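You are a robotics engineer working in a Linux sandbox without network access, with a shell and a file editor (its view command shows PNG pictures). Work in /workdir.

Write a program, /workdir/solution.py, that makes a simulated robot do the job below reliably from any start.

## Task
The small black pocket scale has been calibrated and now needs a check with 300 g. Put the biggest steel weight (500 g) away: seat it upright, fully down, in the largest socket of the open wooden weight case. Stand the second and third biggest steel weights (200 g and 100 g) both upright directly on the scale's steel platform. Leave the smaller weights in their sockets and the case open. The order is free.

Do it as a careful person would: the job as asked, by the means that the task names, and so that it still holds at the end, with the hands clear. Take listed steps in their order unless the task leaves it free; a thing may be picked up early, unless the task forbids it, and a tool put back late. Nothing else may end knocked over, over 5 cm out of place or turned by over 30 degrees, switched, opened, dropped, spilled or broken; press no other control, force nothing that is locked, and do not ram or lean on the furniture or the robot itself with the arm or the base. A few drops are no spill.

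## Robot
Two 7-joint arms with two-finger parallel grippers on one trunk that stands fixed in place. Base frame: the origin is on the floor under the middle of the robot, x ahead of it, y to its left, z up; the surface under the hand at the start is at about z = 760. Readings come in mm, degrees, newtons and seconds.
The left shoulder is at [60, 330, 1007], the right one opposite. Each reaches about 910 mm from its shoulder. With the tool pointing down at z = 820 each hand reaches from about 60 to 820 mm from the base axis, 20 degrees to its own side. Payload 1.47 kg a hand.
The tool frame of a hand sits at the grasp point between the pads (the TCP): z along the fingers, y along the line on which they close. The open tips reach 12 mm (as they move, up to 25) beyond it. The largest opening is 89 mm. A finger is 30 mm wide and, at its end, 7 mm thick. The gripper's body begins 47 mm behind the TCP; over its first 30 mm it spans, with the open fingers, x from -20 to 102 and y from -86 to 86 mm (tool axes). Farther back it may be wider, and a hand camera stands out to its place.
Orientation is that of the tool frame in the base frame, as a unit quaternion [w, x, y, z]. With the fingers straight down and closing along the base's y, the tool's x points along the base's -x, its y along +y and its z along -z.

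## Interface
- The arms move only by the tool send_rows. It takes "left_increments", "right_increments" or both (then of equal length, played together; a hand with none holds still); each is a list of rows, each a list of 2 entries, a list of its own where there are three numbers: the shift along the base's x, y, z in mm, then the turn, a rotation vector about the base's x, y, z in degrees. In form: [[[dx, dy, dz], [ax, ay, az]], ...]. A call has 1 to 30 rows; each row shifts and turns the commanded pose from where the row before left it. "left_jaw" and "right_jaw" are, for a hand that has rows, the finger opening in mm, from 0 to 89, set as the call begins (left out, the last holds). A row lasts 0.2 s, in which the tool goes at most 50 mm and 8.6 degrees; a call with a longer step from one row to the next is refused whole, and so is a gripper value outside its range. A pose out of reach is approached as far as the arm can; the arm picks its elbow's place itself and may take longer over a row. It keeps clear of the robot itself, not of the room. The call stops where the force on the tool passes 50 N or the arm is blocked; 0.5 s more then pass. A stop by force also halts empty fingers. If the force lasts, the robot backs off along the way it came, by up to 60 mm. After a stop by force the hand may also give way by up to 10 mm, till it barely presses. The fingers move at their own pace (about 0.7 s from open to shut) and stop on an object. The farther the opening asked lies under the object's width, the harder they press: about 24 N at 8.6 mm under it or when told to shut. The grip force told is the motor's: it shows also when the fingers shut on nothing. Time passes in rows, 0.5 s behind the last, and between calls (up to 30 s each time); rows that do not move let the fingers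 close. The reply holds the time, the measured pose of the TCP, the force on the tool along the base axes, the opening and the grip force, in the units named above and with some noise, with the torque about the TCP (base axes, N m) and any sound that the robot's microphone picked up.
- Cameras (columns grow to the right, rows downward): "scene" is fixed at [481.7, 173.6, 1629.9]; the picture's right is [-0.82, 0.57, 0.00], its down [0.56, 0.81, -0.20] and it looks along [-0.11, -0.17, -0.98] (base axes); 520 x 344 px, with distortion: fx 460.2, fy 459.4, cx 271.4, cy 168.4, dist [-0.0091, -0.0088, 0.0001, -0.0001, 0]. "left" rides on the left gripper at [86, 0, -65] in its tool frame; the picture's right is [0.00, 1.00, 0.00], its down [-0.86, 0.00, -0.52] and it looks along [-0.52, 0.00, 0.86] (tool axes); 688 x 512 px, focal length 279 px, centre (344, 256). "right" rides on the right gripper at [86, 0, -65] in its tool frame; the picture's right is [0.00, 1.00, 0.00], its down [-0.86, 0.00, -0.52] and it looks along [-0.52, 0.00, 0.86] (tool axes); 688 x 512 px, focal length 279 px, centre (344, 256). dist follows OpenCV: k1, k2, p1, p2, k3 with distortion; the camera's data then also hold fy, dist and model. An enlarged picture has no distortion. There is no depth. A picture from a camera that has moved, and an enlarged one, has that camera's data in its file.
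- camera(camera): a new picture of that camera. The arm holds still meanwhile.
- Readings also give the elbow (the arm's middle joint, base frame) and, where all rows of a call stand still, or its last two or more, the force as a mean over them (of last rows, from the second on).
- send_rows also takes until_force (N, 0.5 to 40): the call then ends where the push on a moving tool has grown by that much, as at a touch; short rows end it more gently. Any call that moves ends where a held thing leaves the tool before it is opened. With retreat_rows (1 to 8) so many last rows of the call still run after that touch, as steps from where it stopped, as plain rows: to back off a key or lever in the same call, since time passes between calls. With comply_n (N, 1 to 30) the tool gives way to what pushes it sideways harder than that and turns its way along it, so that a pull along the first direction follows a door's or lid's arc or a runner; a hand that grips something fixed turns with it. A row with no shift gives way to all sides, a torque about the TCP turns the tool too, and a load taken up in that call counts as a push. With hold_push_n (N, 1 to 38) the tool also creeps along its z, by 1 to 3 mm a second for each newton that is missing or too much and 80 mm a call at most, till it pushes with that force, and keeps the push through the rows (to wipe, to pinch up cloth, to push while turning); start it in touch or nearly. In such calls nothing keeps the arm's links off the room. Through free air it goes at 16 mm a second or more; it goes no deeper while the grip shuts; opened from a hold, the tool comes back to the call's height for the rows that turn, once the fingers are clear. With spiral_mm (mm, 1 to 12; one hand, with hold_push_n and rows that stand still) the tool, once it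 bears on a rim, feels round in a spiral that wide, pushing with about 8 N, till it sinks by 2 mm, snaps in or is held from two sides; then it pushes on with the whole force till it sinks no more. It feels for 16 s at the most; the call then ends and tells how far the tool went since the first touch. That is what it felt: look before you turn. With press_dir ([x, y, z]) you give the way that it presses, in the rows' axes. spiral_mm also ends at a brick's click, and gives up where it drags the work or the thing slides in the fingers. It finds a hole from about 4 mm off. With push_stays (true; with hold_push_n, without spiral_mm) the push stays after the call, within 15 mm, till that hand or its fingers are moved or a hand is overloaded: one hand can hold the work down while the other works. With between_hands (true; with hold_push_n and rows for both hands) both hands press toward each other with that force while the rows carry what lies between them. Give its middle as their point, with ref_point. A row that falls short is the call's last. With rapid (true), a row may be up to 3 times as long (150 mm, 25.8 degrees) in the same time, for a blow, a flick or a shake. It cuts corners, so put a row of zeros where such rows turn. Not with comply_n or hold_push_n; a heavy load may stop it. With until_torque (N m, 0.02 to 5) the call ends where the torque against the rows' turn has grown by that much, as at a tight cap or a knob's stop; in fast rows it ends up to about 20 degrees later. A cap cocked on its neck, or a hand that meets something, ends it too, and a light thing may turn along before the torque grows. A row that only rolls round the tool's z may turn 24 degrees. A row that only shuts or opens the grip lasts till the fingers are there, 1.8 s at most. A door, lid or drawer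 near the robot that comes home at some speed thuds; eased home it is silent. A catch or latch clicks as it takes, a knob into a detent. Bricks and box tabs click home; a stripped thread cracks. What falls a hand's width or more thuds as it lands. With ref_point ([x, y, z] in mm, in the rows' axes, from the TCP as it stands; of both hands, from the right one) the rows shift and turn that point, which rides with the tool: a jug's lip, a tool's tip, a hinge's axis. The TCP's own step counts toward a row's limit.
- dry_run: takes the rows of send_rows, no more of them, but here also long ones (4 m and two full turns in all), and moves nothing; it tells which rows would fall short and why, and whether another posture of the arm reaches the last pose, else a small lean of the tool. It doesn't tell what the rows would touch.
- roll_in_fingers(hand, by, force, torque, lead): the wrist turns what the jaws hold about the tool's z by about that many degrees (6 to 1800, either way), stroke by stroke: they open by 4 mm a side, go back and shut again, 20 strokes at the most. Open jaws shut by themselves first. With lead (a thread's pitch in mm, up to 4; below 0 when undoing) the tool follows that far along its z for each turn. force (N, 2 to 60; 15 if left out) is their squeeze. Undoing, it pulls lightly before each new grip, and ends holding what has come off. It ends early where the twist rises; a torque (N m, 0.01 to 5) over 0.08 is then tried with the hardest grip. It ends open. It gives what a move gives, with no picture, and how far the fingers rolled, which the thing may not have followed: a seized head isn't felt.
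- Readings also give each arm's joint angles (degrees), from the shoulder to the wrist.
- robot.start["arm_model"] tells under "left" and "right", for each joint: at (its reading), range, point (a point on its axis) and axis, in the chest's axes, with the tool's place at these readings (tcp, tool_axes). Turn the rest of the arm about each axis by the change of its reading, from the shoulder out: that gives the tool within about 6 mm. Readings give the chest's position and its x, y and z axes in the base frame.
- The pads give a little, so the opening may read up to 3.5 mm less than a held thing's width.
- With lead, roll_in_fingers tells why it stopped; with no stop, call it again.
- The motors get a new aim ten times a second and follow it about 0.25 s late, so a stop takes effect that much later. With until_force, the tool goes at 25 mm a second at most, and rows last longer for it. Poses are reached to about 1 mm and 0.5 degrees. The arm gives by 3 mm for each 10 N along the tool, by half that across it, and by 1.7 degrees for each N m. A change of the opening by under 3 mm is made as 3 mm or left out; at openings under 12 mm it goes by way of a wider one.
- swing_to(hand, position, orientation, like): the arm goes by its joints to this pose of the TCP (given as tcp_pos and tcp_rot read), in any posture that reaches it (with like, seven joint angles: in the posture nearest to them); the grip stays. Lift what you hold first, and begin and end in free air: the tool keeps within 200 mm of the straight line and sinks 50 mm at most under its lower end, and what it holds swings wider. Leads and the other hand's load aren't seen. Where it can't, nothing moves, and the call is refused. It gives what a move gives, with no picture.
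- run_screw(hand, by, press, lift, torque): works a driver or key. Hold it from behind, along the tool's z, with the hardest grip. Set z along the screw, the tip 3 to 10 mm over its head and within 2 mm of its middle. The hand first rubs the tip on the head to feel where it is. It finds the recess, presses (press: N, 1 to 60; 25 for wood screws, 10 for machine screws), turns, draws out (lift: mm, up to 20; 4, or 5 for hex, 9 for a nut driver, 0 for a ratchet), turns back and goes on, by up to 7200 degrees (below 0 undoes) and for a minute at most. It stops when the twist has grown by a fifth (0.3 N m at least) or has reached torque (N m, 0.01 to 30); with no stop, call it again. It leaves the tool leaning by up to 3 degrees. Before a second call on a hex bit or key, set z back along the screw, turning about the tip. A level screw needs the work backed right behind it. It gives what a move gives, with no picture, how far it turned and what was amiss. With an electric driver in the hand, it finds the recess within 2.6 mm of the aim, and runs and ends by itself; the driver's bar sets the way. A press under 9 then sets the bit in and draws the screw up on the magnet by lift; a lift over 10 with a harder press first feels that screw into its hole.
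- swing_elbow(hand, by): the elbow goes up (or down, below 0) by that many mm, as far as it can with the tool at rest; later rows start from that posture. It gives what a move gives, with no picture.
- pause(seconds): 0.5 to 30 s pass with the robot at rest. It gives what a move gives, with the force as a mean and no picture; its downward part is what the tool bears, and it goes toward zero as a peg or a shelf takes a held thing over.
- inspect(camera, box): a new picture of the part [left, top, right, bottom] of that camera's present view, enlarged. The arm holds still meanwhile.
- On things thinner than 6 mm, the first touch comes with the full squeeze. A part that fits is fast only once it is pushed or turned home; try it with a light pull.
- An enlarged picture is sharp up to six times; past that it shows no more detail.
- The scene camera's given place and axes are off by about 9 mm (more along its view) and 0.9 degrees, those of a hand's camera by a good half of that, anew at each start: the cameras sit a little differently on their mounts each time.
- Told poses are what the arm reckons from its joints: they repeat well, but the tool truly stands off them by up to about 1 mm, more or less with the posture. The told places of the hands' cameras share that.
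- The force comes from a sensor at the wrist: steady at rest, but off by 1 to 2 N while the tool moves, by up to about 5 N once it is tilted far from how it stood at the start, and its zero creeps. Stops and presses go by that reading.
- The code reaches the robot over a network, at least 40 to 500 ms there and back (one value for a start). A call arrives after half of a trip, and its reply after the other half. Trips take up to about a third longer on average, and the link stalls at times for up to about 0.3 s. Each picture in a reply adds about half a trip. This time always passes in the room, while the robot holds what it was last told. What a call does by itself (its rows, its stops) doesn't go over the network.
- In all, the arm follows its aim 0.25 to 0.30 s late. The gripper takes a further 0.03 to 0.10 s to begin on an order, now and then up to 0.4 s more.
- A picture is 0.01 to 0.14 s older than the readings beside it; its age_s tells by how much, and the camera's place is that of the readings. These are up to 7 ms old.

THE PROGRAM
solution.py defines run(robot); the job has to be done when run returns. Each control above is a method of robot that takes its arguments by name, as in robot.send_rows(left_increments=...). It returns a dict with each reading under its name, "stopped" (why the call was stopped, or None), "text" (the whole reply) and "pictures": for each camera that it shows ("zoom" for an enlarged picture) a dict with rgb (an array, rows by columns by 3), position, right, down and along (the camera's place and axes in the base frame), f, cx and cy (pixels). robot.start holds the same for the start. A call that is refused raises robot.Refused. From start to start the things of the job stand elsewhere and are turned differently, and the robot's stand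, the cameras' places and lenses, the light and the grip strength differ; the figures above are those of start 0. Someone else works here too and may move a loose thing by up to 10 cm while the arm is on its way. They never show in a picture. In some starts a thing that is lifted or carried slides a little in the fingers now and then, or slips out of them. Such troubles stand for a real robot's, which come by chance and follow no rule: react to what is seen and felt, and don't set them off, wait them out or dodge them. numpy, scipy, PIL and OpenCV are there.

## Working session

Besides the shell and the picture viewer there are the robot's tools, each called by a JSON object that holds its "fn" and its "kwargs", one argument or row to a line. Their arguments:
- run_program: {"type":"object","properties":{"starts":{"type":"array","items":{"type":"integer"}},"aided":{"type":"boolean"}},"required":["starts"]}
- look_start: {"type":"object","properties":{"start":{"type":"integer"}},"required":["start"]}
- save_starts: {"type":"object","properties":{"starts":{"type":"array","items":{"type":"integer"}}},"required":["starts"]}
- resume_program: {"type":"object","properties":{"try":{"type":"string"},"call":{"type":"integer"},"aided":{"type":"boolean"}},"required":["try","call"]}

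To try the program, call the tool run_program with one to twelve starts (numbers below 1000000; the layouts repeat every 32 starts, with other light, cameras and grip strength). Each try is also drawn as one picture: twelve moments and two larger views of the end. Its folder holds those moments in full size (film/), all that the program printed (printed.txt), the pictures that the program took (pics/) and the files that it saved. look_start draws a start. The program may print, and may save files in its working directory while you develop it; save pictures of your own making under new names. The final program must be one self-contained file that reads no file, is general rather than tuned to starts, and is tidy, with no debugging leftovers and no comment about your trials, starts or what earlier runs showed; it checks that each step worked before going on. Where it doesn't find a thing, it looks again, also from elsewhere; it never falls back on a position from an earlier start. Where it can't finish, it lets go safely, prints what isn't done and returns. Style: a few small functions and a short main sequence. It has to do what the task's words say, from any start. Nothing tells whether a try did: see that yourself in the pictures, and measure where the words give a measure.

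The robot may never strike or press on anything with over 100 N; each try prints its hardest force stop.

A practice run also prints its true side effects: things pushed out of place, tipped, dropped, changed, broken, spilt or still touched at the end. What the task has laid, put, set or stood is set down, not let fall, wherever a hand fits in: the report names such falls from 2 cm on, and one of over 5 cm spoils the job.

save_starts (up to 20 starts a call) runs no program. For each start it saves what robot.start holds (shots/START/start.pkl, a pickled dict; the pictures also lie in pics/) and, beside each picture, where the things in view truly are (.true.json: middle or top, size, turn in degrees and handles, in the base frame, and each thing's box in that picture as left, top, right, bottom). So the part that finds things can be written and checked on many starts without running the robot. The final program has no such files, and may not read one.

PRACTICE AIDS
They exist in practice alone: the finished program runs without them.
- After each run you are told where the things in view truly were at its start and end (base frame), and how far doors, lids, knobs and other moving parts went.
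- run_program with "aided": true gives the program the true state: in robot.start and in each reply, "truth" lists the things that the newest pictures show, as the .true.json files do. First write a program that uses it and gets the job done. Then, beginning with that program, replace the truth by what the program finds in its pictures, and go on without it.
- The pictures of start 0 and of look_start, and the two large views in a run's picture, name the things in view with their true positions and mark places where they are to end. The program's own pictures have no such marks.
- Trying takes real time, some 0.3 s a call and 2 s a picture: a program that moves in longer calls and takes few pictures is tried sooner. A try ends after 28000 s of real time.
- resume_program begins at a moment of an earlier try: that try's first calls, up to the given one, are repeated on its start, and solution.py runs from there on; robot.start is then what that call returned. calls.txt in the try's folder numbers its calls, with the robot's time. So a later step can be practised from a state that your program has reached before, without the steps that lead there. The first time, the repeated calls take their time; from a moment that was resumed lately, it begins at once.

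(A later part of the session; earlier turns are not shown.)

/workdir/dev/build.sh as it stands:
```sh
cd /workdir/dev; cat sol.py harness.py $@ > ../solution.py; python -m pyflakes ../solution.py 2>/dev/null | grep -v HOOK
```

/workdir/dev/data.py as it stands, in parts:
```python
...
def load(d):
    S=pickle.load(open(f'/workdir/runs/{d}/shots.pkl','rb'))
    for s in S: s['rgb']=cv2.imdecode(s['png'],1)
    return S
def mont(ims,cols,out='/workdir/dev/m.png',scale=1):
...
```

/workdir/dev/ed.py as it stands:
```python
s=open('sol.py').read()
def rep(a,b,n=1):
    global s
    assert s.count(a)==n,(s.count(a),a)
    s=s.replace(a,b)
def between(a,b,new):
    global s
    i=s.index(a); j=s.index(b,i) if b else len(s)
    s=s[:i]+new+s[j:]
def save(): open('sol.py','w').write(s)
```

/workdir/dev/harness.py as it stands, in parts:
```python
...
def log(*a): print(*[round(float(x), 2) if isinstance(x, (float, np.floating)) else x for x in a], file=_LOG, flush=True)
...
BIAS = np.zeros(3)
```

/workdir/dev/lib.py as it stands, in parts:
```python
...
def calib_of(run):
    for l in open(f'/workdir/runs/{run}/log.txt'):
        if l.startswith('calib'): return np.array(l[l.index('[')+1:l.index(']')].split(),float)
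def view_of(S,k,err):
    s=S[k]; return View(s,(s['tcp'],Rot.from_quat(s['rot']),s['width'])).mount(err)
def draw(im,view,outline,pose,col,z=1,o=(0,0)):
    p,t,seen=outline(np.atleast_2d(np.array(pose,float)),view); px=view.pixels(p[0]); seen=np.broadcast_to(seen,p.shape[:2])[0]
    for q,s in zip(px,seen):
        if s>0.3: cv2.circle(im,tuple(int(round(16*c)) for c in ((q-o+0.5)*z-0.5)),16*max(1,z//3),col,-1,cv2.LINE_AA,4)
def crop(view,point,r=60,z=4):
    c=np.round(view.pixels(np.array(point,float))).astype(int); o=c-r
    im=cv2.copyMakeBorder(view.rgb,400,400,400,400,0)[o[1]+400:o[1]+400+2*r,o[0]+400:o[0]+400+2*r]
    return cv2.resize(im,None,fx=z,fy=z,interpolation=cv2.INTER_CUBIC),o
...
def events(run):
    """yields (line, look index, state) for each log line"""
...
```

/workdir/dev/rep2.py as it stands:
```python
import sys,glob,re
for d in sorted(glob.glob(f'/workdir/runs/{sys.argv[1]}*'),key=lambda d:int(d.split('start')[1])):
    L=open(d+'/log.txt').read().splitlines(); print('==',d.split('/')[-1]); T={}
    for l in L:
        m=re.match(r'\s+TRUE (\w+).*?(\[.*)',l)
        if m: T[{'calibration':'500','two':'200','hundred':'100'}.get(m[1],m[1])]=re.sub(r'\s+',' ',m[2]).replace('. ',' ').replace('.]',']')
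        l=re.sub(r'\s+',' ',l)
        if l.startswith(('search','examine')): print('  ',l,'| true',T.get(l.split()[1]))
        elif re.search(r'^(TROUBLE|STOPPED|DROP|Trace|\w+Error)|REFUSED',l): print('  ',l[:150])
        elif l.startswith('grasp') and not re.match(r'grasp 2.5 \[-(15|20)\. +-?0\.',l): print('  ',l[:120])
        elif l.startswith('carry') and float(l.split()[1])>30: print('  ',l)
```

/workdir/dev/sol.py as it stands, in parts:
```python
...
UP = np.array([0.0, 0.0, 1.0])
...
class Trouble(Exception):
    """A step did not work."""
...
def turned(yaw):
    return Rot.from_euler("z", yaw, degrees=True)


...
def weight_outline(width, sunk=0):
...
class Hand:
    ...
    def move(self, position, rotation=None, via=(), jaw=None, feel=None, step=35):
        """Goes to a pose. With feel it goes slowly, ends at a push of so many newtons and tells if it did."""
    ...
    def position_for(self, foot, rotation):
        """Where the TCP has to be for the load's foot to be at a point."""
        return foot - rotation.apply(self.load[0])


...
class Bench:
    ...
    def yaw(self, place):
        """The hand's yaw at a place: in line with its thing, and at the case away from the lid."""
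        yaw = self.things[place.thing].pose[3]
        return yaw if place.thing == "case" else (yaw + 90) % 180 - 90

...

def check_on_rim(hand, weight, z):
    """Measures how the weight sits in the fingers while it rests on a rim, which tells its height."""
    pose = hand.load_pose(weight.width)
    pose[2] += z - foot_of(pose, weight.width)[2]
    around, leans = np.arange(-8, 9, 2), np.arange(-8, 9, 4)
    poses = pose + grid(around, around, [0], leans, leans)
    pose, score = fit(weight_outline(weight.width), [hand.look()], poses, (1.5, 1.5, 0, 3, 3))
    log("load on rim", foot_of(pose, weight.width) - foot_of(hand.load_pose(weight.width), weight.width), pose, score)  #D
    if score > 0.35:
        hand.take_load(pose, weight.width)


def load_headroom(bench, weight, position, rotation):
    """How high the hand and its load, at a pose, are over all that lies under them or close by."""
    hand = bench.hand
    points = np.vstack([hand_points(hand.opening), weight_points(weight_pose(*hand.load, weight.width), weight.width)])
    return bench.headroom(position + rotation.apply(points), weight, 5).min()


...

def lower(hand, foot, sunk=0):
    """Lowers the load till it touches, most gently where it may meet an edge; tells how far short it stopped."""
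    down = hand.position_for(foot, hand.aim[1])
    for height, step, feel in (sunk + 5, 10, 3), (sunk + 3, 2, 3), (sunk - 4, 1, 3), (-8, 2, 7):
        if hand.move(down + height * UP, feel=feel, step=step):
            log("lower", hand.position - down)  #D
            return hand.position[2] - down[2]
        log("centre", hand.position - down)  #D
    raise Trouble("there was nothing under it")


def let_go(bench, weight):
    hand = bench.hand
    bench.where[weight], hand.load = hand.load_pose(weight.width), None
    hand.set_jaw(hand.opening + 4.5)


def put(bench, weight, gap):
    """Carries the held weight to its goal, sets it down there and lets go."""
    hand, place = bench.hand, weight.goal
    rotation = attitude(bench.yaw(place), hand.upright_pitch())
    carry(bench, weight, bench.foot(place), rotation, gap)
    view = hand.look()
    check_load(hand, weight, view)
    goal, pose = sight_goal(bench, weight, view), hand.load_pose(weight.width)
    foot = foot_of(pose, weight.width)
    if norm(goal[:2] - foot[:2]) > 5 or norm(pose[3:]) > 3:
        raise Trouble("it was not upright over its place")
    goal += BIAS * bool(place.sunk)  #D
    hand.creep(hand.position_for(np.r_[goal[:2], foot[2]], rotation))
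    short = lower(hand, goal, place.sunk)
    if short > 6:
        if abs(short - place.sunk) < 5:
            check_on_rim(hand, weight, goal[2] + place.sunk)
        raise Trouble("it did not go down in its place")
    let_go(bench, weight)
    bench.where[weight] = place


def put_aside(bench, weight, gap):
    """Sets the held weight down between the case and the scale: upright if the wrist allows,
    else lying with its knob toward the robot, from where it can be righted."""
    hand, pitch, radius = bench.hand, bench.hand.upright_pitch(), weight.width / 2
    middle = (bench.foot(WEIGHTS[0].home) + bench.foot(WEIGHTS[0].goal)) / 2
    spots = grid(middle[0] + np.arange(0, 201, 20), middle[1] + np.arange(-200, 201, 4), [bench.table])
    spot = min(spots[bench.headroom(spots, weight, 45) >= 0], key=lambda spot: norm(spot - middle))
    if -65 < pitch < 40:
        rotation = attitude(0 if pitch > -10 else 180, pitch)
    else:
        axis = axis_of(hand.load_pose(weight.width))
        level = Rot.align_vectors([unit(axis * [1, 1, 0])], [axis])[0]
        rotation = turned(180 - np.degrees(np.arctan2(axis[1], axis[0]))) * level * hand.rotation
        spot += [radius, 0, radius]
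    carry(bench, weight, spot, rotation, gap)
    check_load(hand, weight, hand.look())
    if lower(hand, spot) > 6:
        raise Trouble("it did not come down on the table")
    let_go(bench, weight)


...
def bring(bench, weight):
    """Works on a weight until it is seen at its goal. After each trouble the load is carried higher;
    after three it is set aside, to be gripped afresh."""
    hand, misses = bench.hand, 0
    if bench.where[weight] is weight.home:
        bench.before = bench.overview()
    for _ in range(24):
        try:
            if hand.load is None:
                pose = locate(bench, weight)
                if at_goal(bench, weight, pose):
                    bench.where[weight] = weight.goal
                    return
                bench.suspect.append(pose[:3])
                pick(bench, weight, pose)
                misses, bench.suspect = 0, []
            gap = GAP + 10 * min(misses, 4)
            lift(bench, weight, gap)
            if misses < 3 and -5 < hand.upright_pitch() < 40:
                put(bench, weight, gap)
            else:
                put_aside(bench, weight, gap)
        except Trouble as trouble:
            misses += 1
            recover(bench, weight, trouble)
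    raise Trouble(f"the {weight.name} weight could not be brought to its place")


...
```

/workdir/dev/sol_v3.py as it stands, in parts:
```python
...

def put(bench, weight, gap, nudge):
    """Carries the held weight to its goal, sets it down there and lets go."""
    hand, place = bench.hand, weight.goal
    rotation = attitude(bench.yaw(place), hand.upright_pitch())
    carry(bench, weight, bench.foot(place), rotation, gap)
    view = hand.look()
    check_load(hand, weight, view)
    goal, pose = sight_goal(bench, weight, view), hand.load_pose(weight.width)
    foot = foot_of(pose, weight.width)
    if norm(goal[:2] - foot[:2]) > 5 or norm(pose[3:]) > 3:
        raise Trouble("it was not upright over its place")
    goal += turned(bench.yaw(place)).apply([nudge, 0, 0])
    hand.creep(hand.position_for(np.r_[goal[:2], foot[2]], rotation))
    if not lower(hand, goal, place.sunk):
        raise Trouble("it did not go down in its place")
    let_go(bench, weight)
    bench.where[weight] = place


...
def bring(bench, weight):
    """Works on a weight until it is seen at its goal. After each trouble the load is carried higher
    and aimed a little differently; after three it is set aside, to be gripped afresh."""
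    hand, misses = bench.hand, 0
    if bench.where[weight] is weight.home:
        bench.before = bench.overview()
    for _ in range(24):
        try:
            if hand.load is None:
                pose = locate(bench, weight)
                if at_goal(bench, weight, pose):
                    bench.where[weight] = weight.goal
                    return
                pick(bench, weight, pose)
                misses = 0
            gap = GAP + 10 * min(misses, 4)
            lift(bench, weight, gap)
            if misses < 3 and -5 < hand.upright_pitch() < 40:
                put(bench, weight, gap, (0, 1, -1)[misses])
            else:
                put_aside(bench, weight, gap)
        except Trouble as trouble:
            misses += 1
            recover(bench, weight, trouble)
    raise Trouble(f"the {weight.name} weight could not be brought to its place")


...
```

View /workdir/dev/m.png

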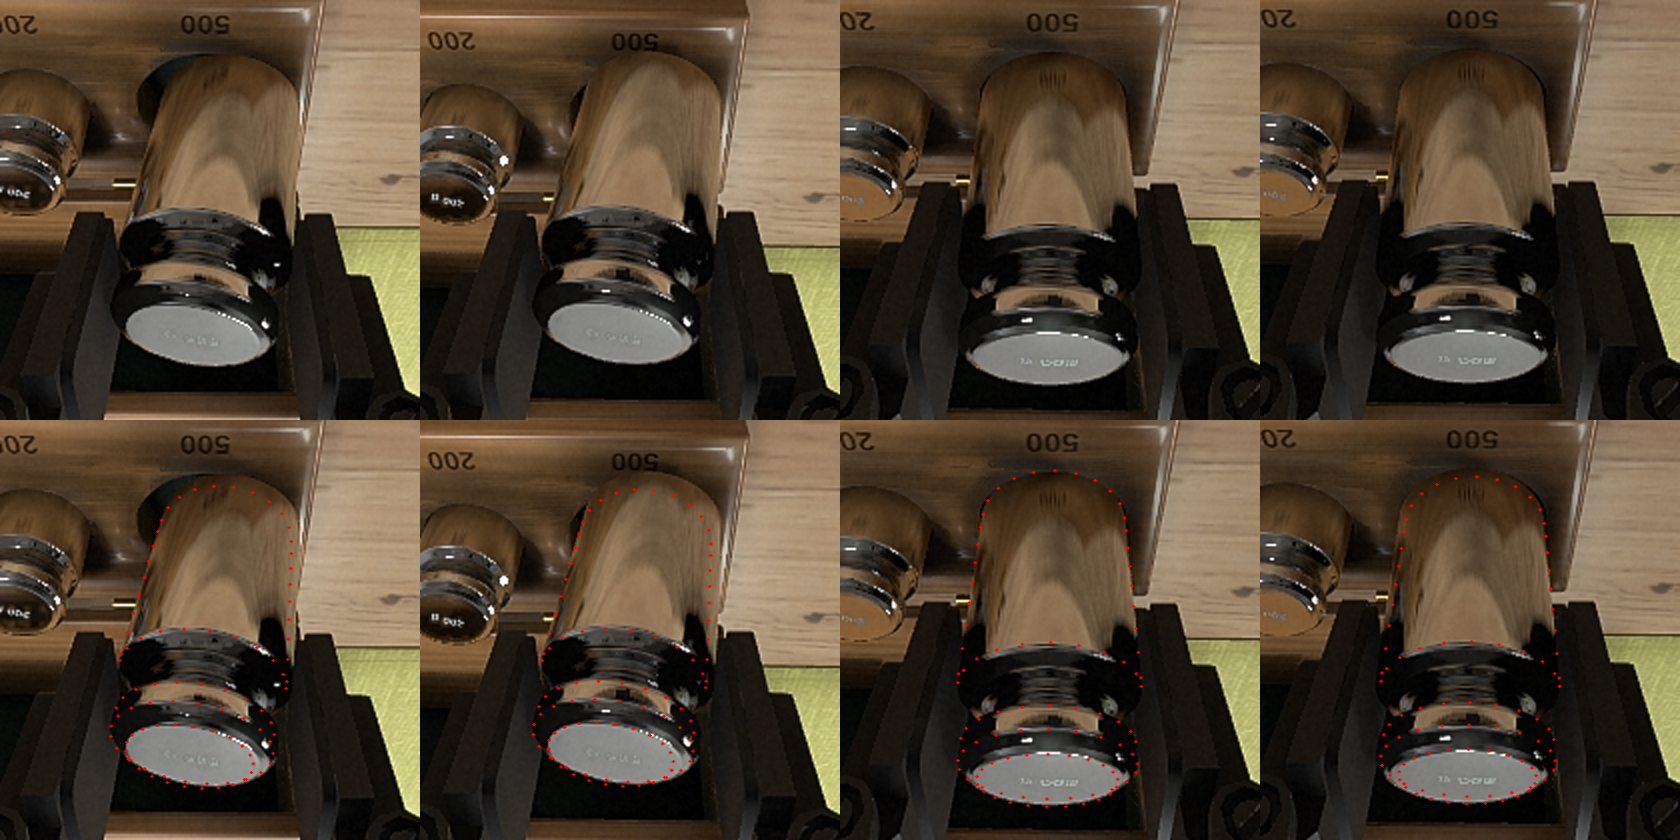

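```bash
cd /workdir/dev; cat > e.py <<'E'
exec(open('ed.py').read())
between('def check_on_rim','def load_headroom','')
between('    short = lower(hand, goal, place.sunk)','    let_go(bench, weight)\n    bench.where[weight] = place','''    lower(hand, goal, place.sunk)
''')
between('def lower(hand','def let_go','''def lower(hand, foot, sunk=0):
    """Lowers the load till it stands, most gently where it may meet an edge."""
    down = hand.position_for(foot, hand.aim[1])
    for height, step, feel in (sunk + 5, 10, 3), (sunk + 3, 2, 3), (sunk - 4, 1, 3), (-8, 2, 7):
        if hand.move(down + height * UP, feel=feel, step=step):
            log("lower", hand.position - down)  #D
            if hand.position[2] > down[2] + 6:
                raise Trouble("it did not go all the way down")
            return
    raise Trouble("there was nothing under it")


''')
rep('''    if lower(hand, spot) > 6:
        raise Trouble("it did not come down on the table")
''','''    lower(hand, spot)
''')
rep('''def put(bench, weight, gap):''','''def put(bench, weight, gap, nudge):''')
rep('''    goal += BIAS * bool(place.sunk)  #D
''','''    goal += turned(bench.yaw(place)).apply([nudge, 0, 0])
''')
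rep("                put(bench, weight, gap)","                put(bench, weight, gap, (0, 1, -1)[misses])")
rep('''After each trouble the load is carried higher;
    after three it is set aside''','''After each trouble the load is carried higher
    and aimed a little differently; after three it is set aside''')
save()
E
python e.py; sed -i '/^BIAS/d' harness.py; sed -i 's/^_rng = .*/_rng = np.random.default_rng(int(time.time() * 1e6) % 10**8 + __import__("os").getpid())/' drop.py; sh build.sh drop.py; ls ../shots | head -40 | tr '\n' ' '; python - <<'E'
import json,glob
for s in range(32):
    try:
        T=[t for f in glob.glob(f'/workdir/shots/{s}/pics/*.true.json') for t in (lambda j: j if isinstance(j,list) else j.get('things',j))(json.load(open(f)))]
        c=[t for t in T if t['name']=='pocket scale' or t['name']=='weight case'][0]; p=c.get('centre') or c.get('middle')
        print(s,round(p[0]),round(p[1]-(270 if 'scale' in c['name'] else 0)),end=' | ')
    except Exception as e: print(s,'?',end=' | ')
E
```

```text
0 1 10 11 12 13 14 15 16 17 18 19 2 20 21 22 23 24 25 26 27 28 29 3 30 31 4 5 6 7 8 9 0 520 -74 | 1 620 -226 | 2 ? | 3 438 -170 | 4 520 -22 | 5 620 -284 | 6 620 -282 | 7 570 54 | 8 570 -178 | 9 670 -201 | 10 570 -25 | 11 620 1 | 12 570 -40 | 13 620 -188 | 14 570 -180 | 15 403 -120 | 16 670 -190 | 17 536 -120 | 18 670 -199 | 19 588 -70 | 20 570 -12 | 21 525 -70 | 22 520 -215 | 23 670 -5 | 24 520 -179 | 25 620 59 | 26 520 19 | 27 520 -246 | 28 520 -226 | 29 570 82 | 30 520 -131 | 31 520 -131 | 
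```

{"fn": "run_program", "kwargs": {
  "starts": [18,19,20,21],
  "aided": true
}}

```text
start 18: the program ran to its end; ended at 1355 s after 596 calls; force stops 0; side effects: none; picture: runs/025_start18/film.png
truly, at the start (base frame, mm): calibration weight middle [684.0, 71.0, 814.0], turned -90.0 degrees; five hundred gram socket top [673.0, -100.0, 766.0], turned -90.0 degrees; two hundred gram weight middle [673.0, -147.0, 790.0], turned -109.0 degrees; pocket scale platform top [684.0, 71.0, 781.0], turned -90.0 degrees; hundred gram weight middle [673.0, -187.0, 788.0], turned -98.0 degrees; case hook middle [631.0, -182.0, 775.0], turned to 70.0 degrees (shut 0.0, open 70.0); pocket scale middle [670.0, 71.0, 771.0], turned -90.0 degrees; fifty gram weight middle [673.0, -221.0, 787.0], turned -87.0 degrees; twenty gram weight middle [673.0, -250.0, 787.0], turned -76.0 degrees; twenty gram weight middle [673.0, -277.0, 787.0], turned -65.0 degrees; ten gram weight middle [673.0, -303.0, 787.0], turned -54.0 degrees; weight case middle [670.0, -199.0, 773.0], turned -90.0 degrees; weight case lid middle [740.0, -199.0, 820.0], turned to 92.0 degrees (shut 0.0, open 92.0)
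truly, at the end (base frame, mm): calibration weight middle [672.0, -100.0, 799.0], turned -6.0 degrees; five hundred gram socket top [673.0, -100.0, 766.0], turned -90.0 degrees; two hundred gram weight middle [704.0, 71.0, 806.0], turned -109.0 degrees; pocket scale platform top [684.0, 71.0, 781.0], turned -90.0 degrees; hundred gram weight middle [665.0, 72.0, 801.0], turned -65.0 degrees; power key middle [634.0, 51.0, 779.0], slid to -0.0 (shut 0.0, open 1.0); mode key middle [628.0, 51.0, 779.0], slid to -0.0 (shut 0.0, open 1.0); tare key middle [621.0, 51.0, 779.0], slid to -0.0 (shut 0.0, open 1.0); pocket scale middle [670.0, 71.0, 771.0], turned -90.0 degrees; case hook middle [631.0, -182.0, 775.0], turned to 70.0 degrees (shut 0.0, open 70.0); weight case lid middle [740.0, -199.0, 820.0], turned to 92.0 degrees (shut 0.0, open 92.0); weight case middle [670.0, -199.0, 773.0], turned -90.0 degrees; fifty gram weight middle [673.0, -221.0, 787.0], turned -87.0 degrees; tester slider middle [794.0, -187.0, 777.0], slid to 0.0 (shut 0.0, open 20.0); woven mat middle [930.0, 130.0, 761.0], its own corners [[765.0, 360.0, 761.0], [765.0, -100.0, 761.0], [1095.0, -100.0, 761.0], [1095.0, 360.0, 761.0]], 100% lying open; twenty gram weight middle [673.0, -250.0, 787.0], turned -76.0 degrees
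truly, parts that move: case hook turns from 0 (shut) to 70 (open) degrees: 70 at the start, 70 to 70 on the way, 70 at the end; weight case lid turns from 0 (shut) to 92 (open) degrees: 92 at the start, 92 to 92 on the way, 92 at the end; tester slider slides from 0 (shut) to 20 (open) mm: 0 at the start, 0 to 0 on the way, 0 at the end; tare key slides from 0 (shut) to 1 (open) mm: -0 at the start, -0 to -0 on the way, -0 at the end; power key slides from 0 (shut) to 1 (open) mm: -0 at the start, -0 to -0 on the way, -0 at the end; mode key slides from 0 (shut) to 1 (open) mm: -0 at the start, -0 to -0 on the way, -0 at the end; right work table drawer slides from 0 (shut) to 661 (open) mm: 0 at the start, 0 to 0 on the way, 0 at the end
The 500 g weight: it slipped in the fingers.
The 500 g weight: it is not to be seen.
The 500 g weight: it is not to be seen.
The 500 g weight: it is not to be seen.
The 500 g weight: it is not to be seen.
The 500 g weight: it is not to be seen.
The 500 g weight: it is not to be seen.
The 500 g weight: it is not to be seen.
The 500 g weight: it is not to be seen.
The 500 g weight: it is not to be seen.
The 200 g weight: it slipped in the fingers.
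The 100 g weight: it slipped in the fingers.
The 100 g weight: it slipped in the fingers.
Done.

start 19: the program ran to its end; ended at 715 s after 350 calls; force stops 0; side effects: none; picture: runs/025_start19/film.png
truly, at the start (base frame, mm): calibration weight middle [602.0, 200.0, 814.0], turned -90.0 degrees; five hundred gram socket top [591.0, 29.0, 766.0], turned -90.0 degrees; two hundred gram weight middle [591.0, -18.0, 790.0], turned -109.0 degrees; pocket scale platform top [602.0, 200.0, 781.0], turned -90.0 degrees; hundred gram weight middle [591.0, -58.0, 788.0], turned -98.0 degrees; tare key middle [539.0, 180.0, 779.0], slid to -0.0 (shut 0.0, open 1.0); mode key middle [546.0, 180.0, 779.0], slid to -0.0 (shut 0.0, open 1.0); power key middle [552.0, 180.0, 779.0], slid to -0.0 (shut 0.0, open 1.0); case hook middle [549.0, -53.0, 775.0], turned to 70.0 degrees (shut 0.0, open 70.0); pocket scale middle [588.0, 200.0, 771.0], turned -90.0 degrees; fifty gram weight middle [591.0, -92.0, 787.0], turned -87.0 degrees; twenty gram weight middle [591.0, -121.0, 787.0], turned -76.0 degrees; weight case middle [588.0, -70.0, 773.0], turned -90.0 degrees; twenty gram weight middle [591.0, -148.0, 787.0], turned -65.0 degrees; ten gram weight middle [591.0, -174.0, 787.0], turned -54.0 degrees; weight case lid middle [659.0, -70.0, 820.0], turned to 92.0 degrees (shut 0.0, open 92.0)
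truly, at the end (base frame, mm): calibration weight middle [591.0, 29.0, 799.0], turned -8.0 degrees; five hundred gram socket top [591.0, 29.0, 766.0], turned -90.0 degrees; two hundred gram weight middle [621.0, 200.0, 806.0], turned -112.0 degrees; pocket scale platform top [602.0, 200.0, 781.0], turned -90.0 degrees; hundred gram weight middle [583.0, 200.0, 801.0], turned -96.0 degrees; power key middle [552.0, 180.0, 779.0], slid to -0.0 (shut 0.0, open 1.0); mode key middle [546.0, 180.0, 779.0], slid to -0.0 (shut 0.0, open 1.0); tare key middle [539.0, 180.0, 779.0], slid to -0.0 (shut 0.0, open 1.0); pocket scale middle [588.0, 200.0, 771.0], turned -90.0 degrees; case hook middle [550.0, -53.0, 775.0], turned to 70.0 degrees (shut 0.0, open 70.0); weight case lid middle [659.0, -70.0, 820.0], turned to 92.0 degrees (shut 0.0, open 92.0); weight case middle [588.0, -70.0, 773.0], turned -90.0 degrees; fifty gram weight middle [591.0, -92.0, 787.0], turned -87.0 degrees; twenty gram weight middle [591.0, -121.0, 787.0], turned -76.0 degrees; weighing dish middle [805.0, 425.0, 771.0], turned -90.0 degrees; twenty gram weight middle [591.0, -148.0, 787.0], turned -65.0 degrees
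truly, parts that move: tare key slides from 0 (shut) to 1 (open) mm: -0 at the start, -0 to -0 on the way, -0 at the end; mode key slides from 0 (shut) to 1 (open) mm: -0 at the start, -0 to -0 on the way, -0 at the end; power key slides from 0 (shut) to 1 (open) mm: -0 at the start, -0 to -0 on the way, -0 at the end; case hook turns from 0 (shut) to 70 (open) degrees: 70 at the start, 70 to 70 on the way, 70 at the end; weight case lid turns from 0 (shut) to 92 (open) degrees: 92 at the start, 92 to 92 on the way, 92 at the end; left work table drawer slides from 0 (shut) to 661 (open) mm: 0 at the start, 0 to 0 on the way, 0 at the end; tester slider slides from 0 (shut) to 20 (open) mm: 0 at the start, 0 to 0 on the way, 0 at the end
The 500 g weight: it slipped in the fingers.
The 500 g weight: it slipped in the fingers.
The 200 g weight: it slipped in the fingers.
The 100 g weight: it slipped in the fingers.
The 100 g weight: it was not there at the last look.
The 100 g weight: it slipped in the fingers.
Done.

start 20: the program ran to its end; ended at 867 s after 423 calls; force stops 0; side effects: none; picture: runs/025_start20/film.png
truly, at the start (base frame, mm): calibration weight middle [584.0, 258.0, 814.0], turned -90.0 degrees; five hundred gram socket top [573.0, 87.0, 766.0], turned -90.0 degrees; two hundred gram weight middle [573.0, 40.0, 790.0], turned -109.0 degrees; pocket scale platform top [584.0, 258.0, 781.0], turned -90.0 degrees; hundred gram weight middle [573.0, 0.0, 788.0], turned -98.0 degrees; case hook middle [531.0, 5.0, 775.0], turned to 70.0 degrees (shut 0.0, open 70.0); fifty gram weight middle [573.0, -34.0, 787.0], turned -87.0 degrees; tare key middle [521.0, 238.0, 779.0], slid to -0.0 (shut 0.0, open 1.0);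 weight case lid middle [641.0, -12.0, 820.0], turned to 92.0 degrees (shut 0.0, open 92.0); mode key middle [528.0, 238.0, 779.0], slid to -0.0 (shut 0.0, open 1.0); twenty gram weight middle [573.0, -63.0, 787.0], turned -76.0 degrees; power key middle [534.0, 238.0, 780.0], slid to -0.0 (shut 0.0, open 1.0); twenty gram weight middle [573.0, -90.0, 787.0], turned -65.0 degrees; weight case middle [570.0, -12.0, 773.0], turned -90.0 degrees; ten gram weight middle [573.0, -116.0, 787.0], turned -54.0 degrees; pocket scale middle [570.0, 258.0, 771.0], turned -90.0 degrees
truly, at the end (base frame, mm): calibration weight middle [574.0, 86.0, 799.0], turned 177.0 degrees; five hundred gram socket top [573.0, 87.0, 766.0], turned -90.0 degrees; two hundred gram weight middle [603.0, 258.0, 806.0], turned -110.0 degrees; pocket scale platform top [584.0, 258.0, 781.0], turned -90.0 degrees; hundred gram weight middle [565.0, 257.0, 801.0], turned -145.0 degrees; mode key middle [528.0, 238.0, 779.0], slid to -0.0 (shut 0.0, open 1.0); power key middle [534.0, 238.0, 779.0], slid to -0.0 (shut 0.0, open 1.0); tare key middle [521.0, 238.0, 779.0], slid to -0.0 (shut 0.0, open 1.0); pocket scale middle [570.0, 258.0, 771.0], turned -90.0 degrees; weighing dish middle [705.0, 425.0, 771.0], turned -90.0 degrees; case hook middle [532.0, 5.0, 775.0], turned to 70.0 degrees (shut 0.0, open 70.0); weight case lid middle [641.0, -12.0, 820.0], turned to 92.0 degrees (shut 0.0, open 92.0); weight case middle [570.0, -12.0, 773.0], turned -90.0 degrees; fifty gram weight middle [573.0, -34.0, 787.0], turned -87.0 degrees; twenty gram weight middle [573.0, -63.0, 787.0], turned -76.0 degrees; small weighing dish middle [800.0, 425.0, 768.0], turned -90.0 degrees
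truly, parts that move: case hook turns from 0 (shut) to 70 (open) degrees: 70 at the start, 70 to 70 on the way, 70 at the end; tare key slides from 0 (shut) to 1 (open) mm: -0 at the start, -0 to -0 on the way, -0 at the end; weight case lid turns from 0 (shut) to 92 (open) degrees: 92 at the start, 92 to 92 on the way, 92 at the end; mode key slides from 0 (shut) to 1 (open) mm: -0 at the start, -0 to -0 on the way, -0 at the end; power key slides from 0 (shut) to 1 (open) mm: -0 at the start, -0 to -0 on the way, -0 at the end; tester slider slides from 0 (shut) to 20 (open) mm: 0 at the start, 0 to 0 on the way, 0 at the end
The 500 g weight: it slipped in the fingers.
The 500 g weight: it was not there at the last look.
The 500 g weight: it slipped in the fingers.
The 200 g weight: it slipped in the fingers.
The 100 g weight: it slipped in the fingers.
The 100 g weight: it slipped in the fingers.
Done.

start 21: the program ran to its end; ended at 1658 s after 774 calls; force stops 0; side effects: none; picture: runs/025_start21/film.png
truly, at the start (base frame, mm): calibration weight middle [539.0, 200.0, 814.0], turned -90.0 degrees; five hundred gram socket top [528.0, 29.0, 766.0], turned -90.0 degrees; two hundred gram weight middle [528.0, -18.0, 790.0], turned -109.0 degrees; pocket scale platform top [539.0, 200.0, 781.0], turned -90.0 degrees; hundred gram weight middle [528.0, -58.0, 788.0], turned -98.0 degrees; tare key middle [476.0, 180.0, 779.0], slid to -0.0 (shut 0.0, open 1.0); mode key middle [483.0, 180.0, 779.0], slid to -0.0 (shut 0.0, open 1.0); power key middle [489.0, 180.0, 779.0], slid to -0.0 (shut 0.0, open 1.0); pocket scale middle [525.0, 200.0, 771.0], turned -90.0 degrees; case hook middle [486.0, -53.0, 775.0], turned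 to 70.0 degrees (shut 0.0, open 70.0); twenty gram weight middle [528.0, -121.0, 787.0], turned -76.0 degrees; fifty gram weight middle [528.0, -92.0, 787.0], turned -87.0 degrees; twenty gram weight middle [528.0, -148.0, 787.0], turned -65.0 degrees; ten gram weight middle [528.0, -174.0, 787.0], turned -54.0 degrees; weight case lid middle [596.0, -70.0, 820.0], turned to 92.0 degrees (shut 0.0, open 92.0); weight case middle [525.0, -70.0, 773.0], turned -90.0 degrees
truly, at the end (base frame, mm): calibration weight middle [539.0, 27.0, 810.0], turned -87.0 degrees; five hundred gram socket top [528.0, 29.0, 766.0], turned -90.0 degrees; two hundred gram weight middle [528.0, -18.0, 790.0], turned -109.0 degrees; pocket scale platform top [539.0, 200.0, 781.0], turned -90.0 degrees; hundred gram weight middle [528.0, -57.0, 788.0], turned -98.0 degrees; weight case lid middle [596.0, -70.0, 820.0], turned to 92.0 degrees (shut 0.0, open 92.0); twenty gram weight middle [528.0, -121.0, 787.0], turned -76.0 degrees; twenty gram weight middle [528.0, -148.0, 787.0], turned -65.0 degrees; fifty gram weight middle [528.0, -92.0, 787.0], turned -87.0 degrees; ten gram weight middle [528.0, -174.0, 787.0], turned -54.0 degrees; weight case middle [525.0, -70.0, 773.0], turned -90.0 degrees; case hook middle [487.0, -53.0, 775.0], turned to 70.0 degrees (shut 0.0, open 70.0); tester slider middle [744.0, -187.0, 777.0], slid to 0.0 (shut 0.0, open 20.0); battery tester middle [766.0, -220.0, 770.0], turned -90.0 degrees; power key middle [489.0, 180.0, 780.0], slid to -0.0 (shut 0.0, open 1.0); tare key middle [476.0, 180.0, 780.0], slid to -0.0 (shut 0.0, open 1.0)
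truly, parts that move: tare key slides from 0 (shut) to 1 (open) mm: -0 at the start, -0 to -0 on the way, -0 at the end; mode key slides from 0 (shut) to 1 (open) mm: -0 at the start, -0 to -0 on the way, -0 at the end; power key slides from 0 (shut) to 1 (open) mm: -0 at the start, -0 to -0 on the way, -0 at the end; case hook turns from 0 (shut) to 70 (open) degrees: 70 at the start, 70 to 70 on the way, 70 at the end; weight case lid turns from 0 (shut) to 92 (open) degrees: 92 at the start, 92 to 92 on the way, 92 at the end; left work table drawer slides from 0 (shut) to 661 (open) mm: 0 at the start, 0 to 0 on the way, 0 at the end; tester slider slides from 0 (shut) to 20 (open) mm: 0 at the start, 0 to 0 on the way, 0 at the end; right work table drawer slides from 0 (shut) to 661 (open) mm: 0 at the start, 0 to 0 on the way, 0 at the end
The 500 g weight: it slipped in the fingers.
The 500 g weight: it is not to be seen.
The 500 g weight: it is not to be seen.
The 500 g weight: it is not to be seen.
The 500 g weight: it is not to be seen.
The 500 g weight: it is not to be seen.
The 500 g weight: it is not to be seen.
The 500 g weight: it is not to be seen.
The 500 g weight: it is not to be seen.
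The 500 g weight: it is not to be seen.
The 500 g weight: it is not to be seen.
The 500 g weight: it is not to be seen.
The 500 g weight: it is not to be seen.
The 500 g weight: it is not to be seen.
The 500 g weight: it is not to be seen.
The 500 g weight: it is not to be seen.
The 500 g weight: it is not to be seen.
The 500 g weight: it is not to be seen.
The 500 g weight: it is not to be seen.
The 500 g weight: it is not to be seen.
The 500 g weight: it is not to be seen.
The 500 g weight: it is not to be seen.
The 500 g weight: it is not to be seen.
The 500 g weight: it is not to be seen.
Stopped: the 500 g weight could not be brought to its place.
Not in place: the 500 g weight, the 200 g weight, the 100 g weight.
```

```bash
cd /workdir/dev; python rep2.py 025_start18 | cut -c1-150 | head -16;  python rep2.py 025_start21 | cut -c1-150 | head -16; for s in 19 20; do python rep2.py 025_start$s | grep -v examine | cut -c1-150; done
```

```text
== 025_start18
   DROP 38 [675.8, 17.0, 851.4]
   TROUBLE 500 g it slipped in the fingers
   examine 500 g [655.54 71.46 800.95 -0.87 -83.73] 0.27 0.04 [684.23 71.69 781.45] | true [681 -34 779] -179.0 90
   examine 500 g [680.92 -33.88 779.12 1.78 -90.9 ] 0.32 0.09 [665.58 -36.87 780.45] | true [681 -34 779] -179.0 90
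   examine 500 g [674.73 63.73 800.36 87.64 -3.64] 0.33 0.0 [725.58 88.13 780.45] | true [681 -34 779] -179.0 90
   examine 500 g [681.12 -34.34 778.91 2.91 -90.85] 0.34 0.05 [710.58 -36.87 780.45] | true [681 -34 779] -179.0 90
   search 500 g [681.12 -34.34 778.91 2.91 -90.85] 0.34 | true [681 -34 779] -179.0 90
   examine 500 g [674.01 -37.09 778.92 22.21 -96.46] 0.34 0.02 [680.29 17.64 874.36] | true [681 -34 779] -179.0 90
   search 500 g [674.01 -37.09 778.92 22.21 -96.46] 0.34 | true [681 -34 779] -179.0 90
   TROUBLE 500 g it is not to be seen
   examine 500 g [656.93 70.06 797.48 -1.4 -90.01] 0.28 0.01 [684.27 71.16 781.45] | true [681 -34 779] -179.0 90
   examine 500 g [680.78 -34.25 779.41 1.89 -90.38] 0.33 0.07 [665.58 -36.87 780.45] | true [681 -34 779] -179.0 90
   examine 500 g [673.4 63.82 800.61 87.13 -4.18] 0.33 0.0 [725.58 88.13 780.45] | true [681 -34 779] -179.0 90
   examine 500 g [673.13 -37.2 779.91 25.07 -97.89] 0.32 0.01 [675.58 8.13 780.45] | true [681 -34 779] -179.0 90
   search 500 g [680.78 -34.25 779.41 1.89 -90.38] 0.33 | true [681 -34 779] -179.0 90
== 025_start21
   DROP 38 [522.2, 28.9, 873.4]
   TROUBLE 500 g it slipped in the fingers
   examine 500 g [499.93 186.82 801.45 -89.04 -2.13] 0.26 0.0 [539.09 201.03 782.79] | true [539 27 810] -87.0 27
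   examine 500 g [533.22 32.18 816.27 30.13 -6.47] 0.29 0.02 [568.1 16.28 781.79] | true [539 27 810] -87.0 27
   examine 500 g [534.87 27.45 801.46 11.62 -3.98] 0.14 0.0 [593.1 -48.72 781.79] | true [539 27 810] -87.0 27
   examine 500 g [533.38 218.32 798.92 89.79 0.77] 0.28 0.0 [583.1 221.28 781.79] | true [539 27 810] -87.0 27
   search 500 g [533.22 32.18 816.27 30.13 -6.47] 0.29 | true [539 27 810] -87.0 27
   examine 500 g [526.14 32.64 820.3 41.32 -8.11] 0.33 0.0 [528.11 28.77 894.54] | true [539 27 810] -87.0 27
   search 500 g [526.14 32.64 820.3 41.32 -8.11] 0.33 | true [539 27 810] -87.0 27
   TROUBLE 500 g it is not to be seen
   examine 500 g [524.86 215.53 800.08 90.21 0.59] 0.27 0.01 [539.1 200.61 782.79] | true [539 27 810] -87.0 27
   examine 500 g [532.97 31.97 818.29 30.11 -4.42] 0.31 0.03 [568.1 6.28 781.79] | true [539 27 810] -87.0 27
   examine 500 g [523.76 35.39 802.36 -9.73 13.09] 0.1 0.06 [593.1 -43.72 781.79] | true [539 27 810] -87.0 27
   examine 500 g [532.72 218.64 800.66 86.74 -1.03] 0.3 0.0 [583.1 221.28 781.79] | true [539 27 810] -87.0 27
   search 500 g [532.97 31.97 818.29 30.11 -4.42] 0.31 | true [539 27 810] -87.0 27
== 025_start19
   DROP 38 [597.0, 170.5, 850.7]
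   TROUBLE 500 g it slipped in the fingers
   search 500 g [600.35 167.25 813.99 -0.22 -6.65] 0.93 | true [600 167 814] -90.0 6
   DROP 38 [595.6, 150.0, 851.5]
   TROUBLE 500 g it slipped in the fingers
   search 500 g [597.36 97.09 779. 0.07 -90.15] 0.66 | true [597 97 779] 180.0 90
   grasp 2.5 [-15. -89.95 -0. ] [-0. 3.43 14.49] 52 38
   search 500 g [584.32 115.05 778.53 -89.23 -0.05] 0.74 | true [584 116 779] 84.0 91
   grasp 2.5 [-120. -0.04 180. ] [-24.69 -0.02 9.49] 52 38
   carry 56.29 30 [1983, 2338]
   DROP 28 [556.8, 97.0, 833.1]
   TROUBLE 200 g it slipped in the fingers
   search 200 g [560.47 96.92 784.27 -0.13 -0.44] 0.8 | true [560 97 784] -112.0 0
   DROP 22 [533.8, -3.9, 825.5]
   TROUBLE 100 g it slipped in the fingers
   search 100 g [537.11 1.8 780.02 -0.76 0.72] 0.82 | true [537 2 779] -97.0 0
   grasp 2.5 [ 0. -0.15 0. ] [-0. 0. 26.76] 36 22
   TROUBLE 100 g it was not there at the last look
   search 100 g [517.07 52.02 779.66 0.26 -0.25] 0.77 | true [517 52 779] -98.0 0
   DROP 22 [531.2, 93.4, 815.8]
   TROUBLE 100 g it slipped in the fingers
   search 100 g [535.03 93.18 779.5 0.2 -0.51] 0.81 | true [535 93 779] -96.0 0
== 025_start20
   DROP 38 [574.3, 193.3, 843.9]
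   TROUBLE 500 g it slipped in the fingers
   search 500 g [578.93 193.56 792.91 0.51 -0.24] 0.82 | true [579 193 793] -90.0 0
   TROUBLE 500 g it was not there at the last look
   search 500 g [530.99 166.23 792.55 0.5 -0.27] 0.95 | true [531 166 793] -92.0 0
   DROP 38 [545.1, 130.1, 855.4]
   TROUBLE 500 g it slipped in the fingers
   search 500 g [547.48 181.6 778.93 0.22 89.07] 0.63 | true [548 181 779] 180.0 90
   grasp 2.5 [60. 89.86 -0. ] [ 0.05 21.19 15.55] 52 38
   DROP 28 [557.0, 189.7, 834.1]
   TROUBLE 200 g it slipped in the fingers
   search 200 g [560.98 190.2 784.75 0.29 0.21] 0.87 | true [561 189 784] -110.0 0
   DROP 22 [520.3, 127.4, 850.2]
   TROUBLE 100 g it slipped in the fingers
   search 100 g [562.91 207.93 770.61 85.21 -3.82] 0.57 | true [562 207 771] -92.0 90
   grasp 0.5 [ 0. 87.44 0. ] [-0.31 -6.99 17. ] 52.28 38.28
   search 100 g [570.56 169.95 770.92 -89.88 -0.46] 0.64 | true [571 169 771] 90.0 90
   grasp 2.5 [-120. -0.29 180. ] [-23.41 -0.12 17.49] 36 22
   DROP 22 [547.6, 215.7, 833.1]
   TROUBLE 100 g it slipped in the fingers
   search 100 g [577.99 197.31 769.96 21.93 -82.7 ] 0.44 | true [580 198 771] -166.0 90
   grasp 2.5 [ 0. -75.15 0. ] [ 2.24 -8.47 17. ] 36 22
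   search 100 g [567.4 173.27 770.96 -89.67 0.28] 0.57 | true [569 172 771] 90.0 90
   grasp 2.5 [-120. 0.18 -180. ] [-23.41 0.07 17.49] 36 22Exception ignored on flushing sys.stdout:
BrokenPipeError: [Errno 32] Broken pipe
```

```bash
cd /workdir/dev; cat > t24.py <<'E'
from lib import *
ims=[]
for run,p in (('025_start18',[681,-34,779,1.8,-90]),('025_start21',[539,27,810,27,-3])):
    S=data.load(run); err=calib_of(run); n=0; p=np.array(p,float)
    for l,k,b in events(run):
        if l.startswith('examine'):
            n+=1
            if n==2:
                for j in range(k-2,k+1):
                    v=view_of(S,j,err); im,o=crop(v,p[:3],r=70,z=4); draw(im,v,weight_outline(38),p,(255,0,0),4,o); ims.append(im)
data.mont(ims,3)
E
python t24.py
```

```text
(no output)
```

View /workdir/dev/m.png

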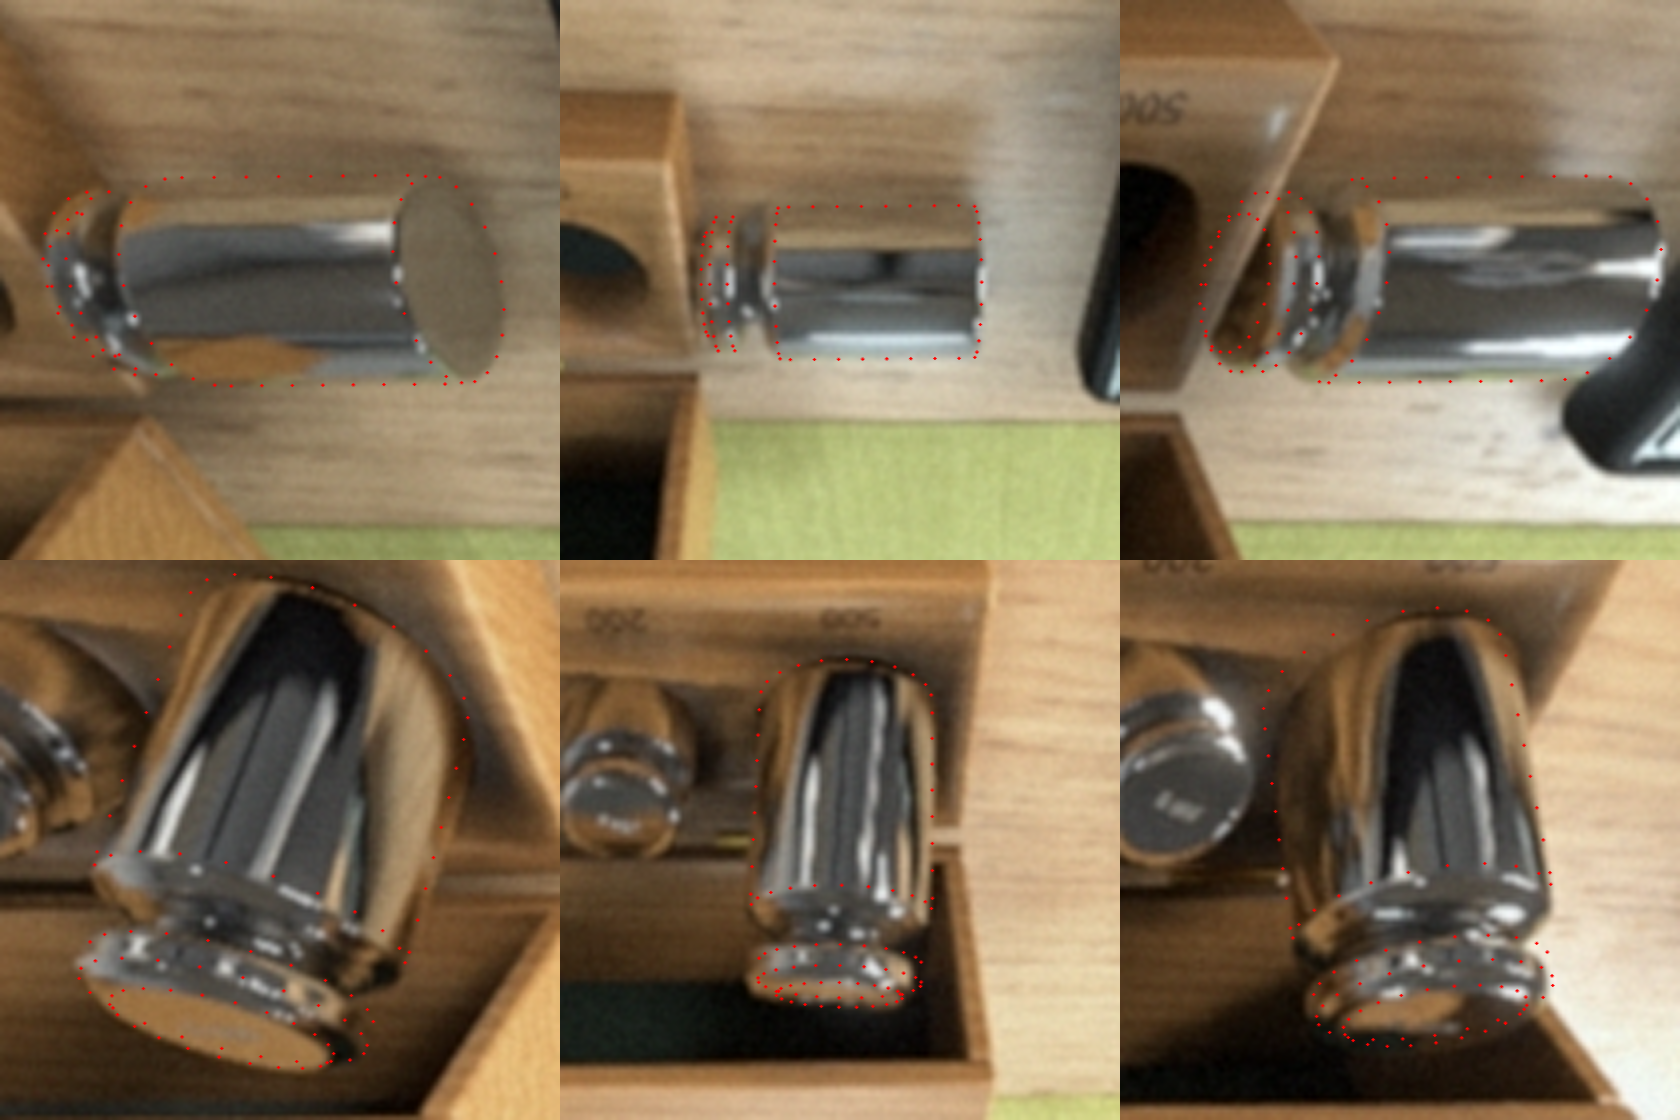

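```bash
cd /workdir/dev; grep -B22 -m1 "^DROP" ../runs/025_start21/log.txt | sed 's/  */ /g; s/J .* {/{/' | cut -c1-130; grep -h "^table\|^calib" ../runs/025_start21/log.txt; for r in ../runs/02[0-5]_*; do grep -h "^table" $r/log.txt | awk '{printf "%s ", $(NF-2)}'; done; echo; grep "^search 500\|^sight 500\|^grasp" ../runs/025_start18/log.txt | tail -9 | cut -c1-100
```

```text
 dry every row is in reach
grasp 2.5 [-15. -0.41 0. ] [-3.88 0.03 27.19] 52 38
 29.2 send_ l [533.9, 201.1, 937.3] F [0.5, -0.2, 0.0] w 70.1 {'left_jaw': 70} 
 30.4 send_ l [534.0, 201.6, 937.0] F [0.1, -0.3, -0.3] w 52.0 {'left_jaw': 52.0} 
 33.0 send_ l [533.4, 201.3, 885.9] F [0.6, -0.6, 0.0] w 52.0 {'until_force': 6} 
 look 8
sight 500 g [537.48 200.18 815.85 0. 0. ] [-1.62 -0.85] 0.77
 34.0 send_ l [533.8, 200.3, 886.1] F [0.7, -0.3, -0.3] w 52.0 {'until_force': 6} 
 37.6 send_ l [533.7, 200.8, 842.6] F [0.5, -0.6, 0.2] w 52.0 {'until_force': 4} 
 39.0 send_ l [533.6, 200.5, 842.6] F [0.7, -0.9, 0.2] w 38.1 {'left_jaw': 0.0} 
 40.0 send_ l [533.2, 200.9, 852.4] F [0.6, 0.0, -4.8] w 38.1 {'until_force': 14} 
 TRUE calibration weight [539. 201. 824.] -90.0 0
 look 9
load 500 g [ 0.07 -1.36 2.46 -2.06] 0.47
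carry 0.08 35 [967, 1602]
 47.5 send_ l [525.5, 78.3, 858.2] F [0.8, -0.2, -5.4] w 38.1 {'until_force': 6} 
 TRUE calibration weight [530. 78. 830.] -90.0 1
 50.1 send_ l [522.6, 29.4, 858.3] F [0.4, 0.1, -5.2] w 38.1 {'until_force': 6} 
 TRUE calibration weight [527. 29. 830.] -90.0 2
 look 10
load 500 g [ 0.2 -0.44 0. 0. ] 0.59
find case [522.4 -70.16 761.79 -0.88] 0.4
DROP 38 [522.2, 28.9, 873.4]
calib [-0.78 -2.82 -5.69 -0.37  0.91  0.83] 760.26 1.33 [138, 172, 120]
table left 15 [525.4  201.02 761.79  -0.21] 1.21
760.02 760.6 759.01 760.87 760.37 760.76 760.52 761. 760.59 760.92 761.35 760.69 760.01 761.17 760.3 760.61 760.45 760.02 760.33 761.79 
sight 500 g [680.64 -34.48 779.45   2.12 -87.68] [-0.71  0.14] 0.46
search 500 g [665.8  -14.74 778.5  -89.03  -0.52] 0.49
grasp 2.5 [-120.     -0.34  180.  ] [-24.69  -0.15   9.49] 52 38
sight 500 g [665.17 -15.6  779.45 -90.11   0.22] [-0.63 -0.86] 0.45
sight 500 g [671.99 -99.66 799.51   0.     0.  ] [-0.38  0.16] 0.63
grasp 2.5 [-20.    -0.37   0.  ] [-5.13  0.03 25.73] 42 28
grasp 2.5 [-30.    -0.22   0.  ] [-7.5   0.03 23.41] 36 22
grasp 2.5 [-20.   -30.08   0.  ] [-4.44  2.57 25.25] 36 22
sight 500 g [671.63 -99.38 799.51   0.     0.  ] [-1.21  0.  ] 0.62
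```

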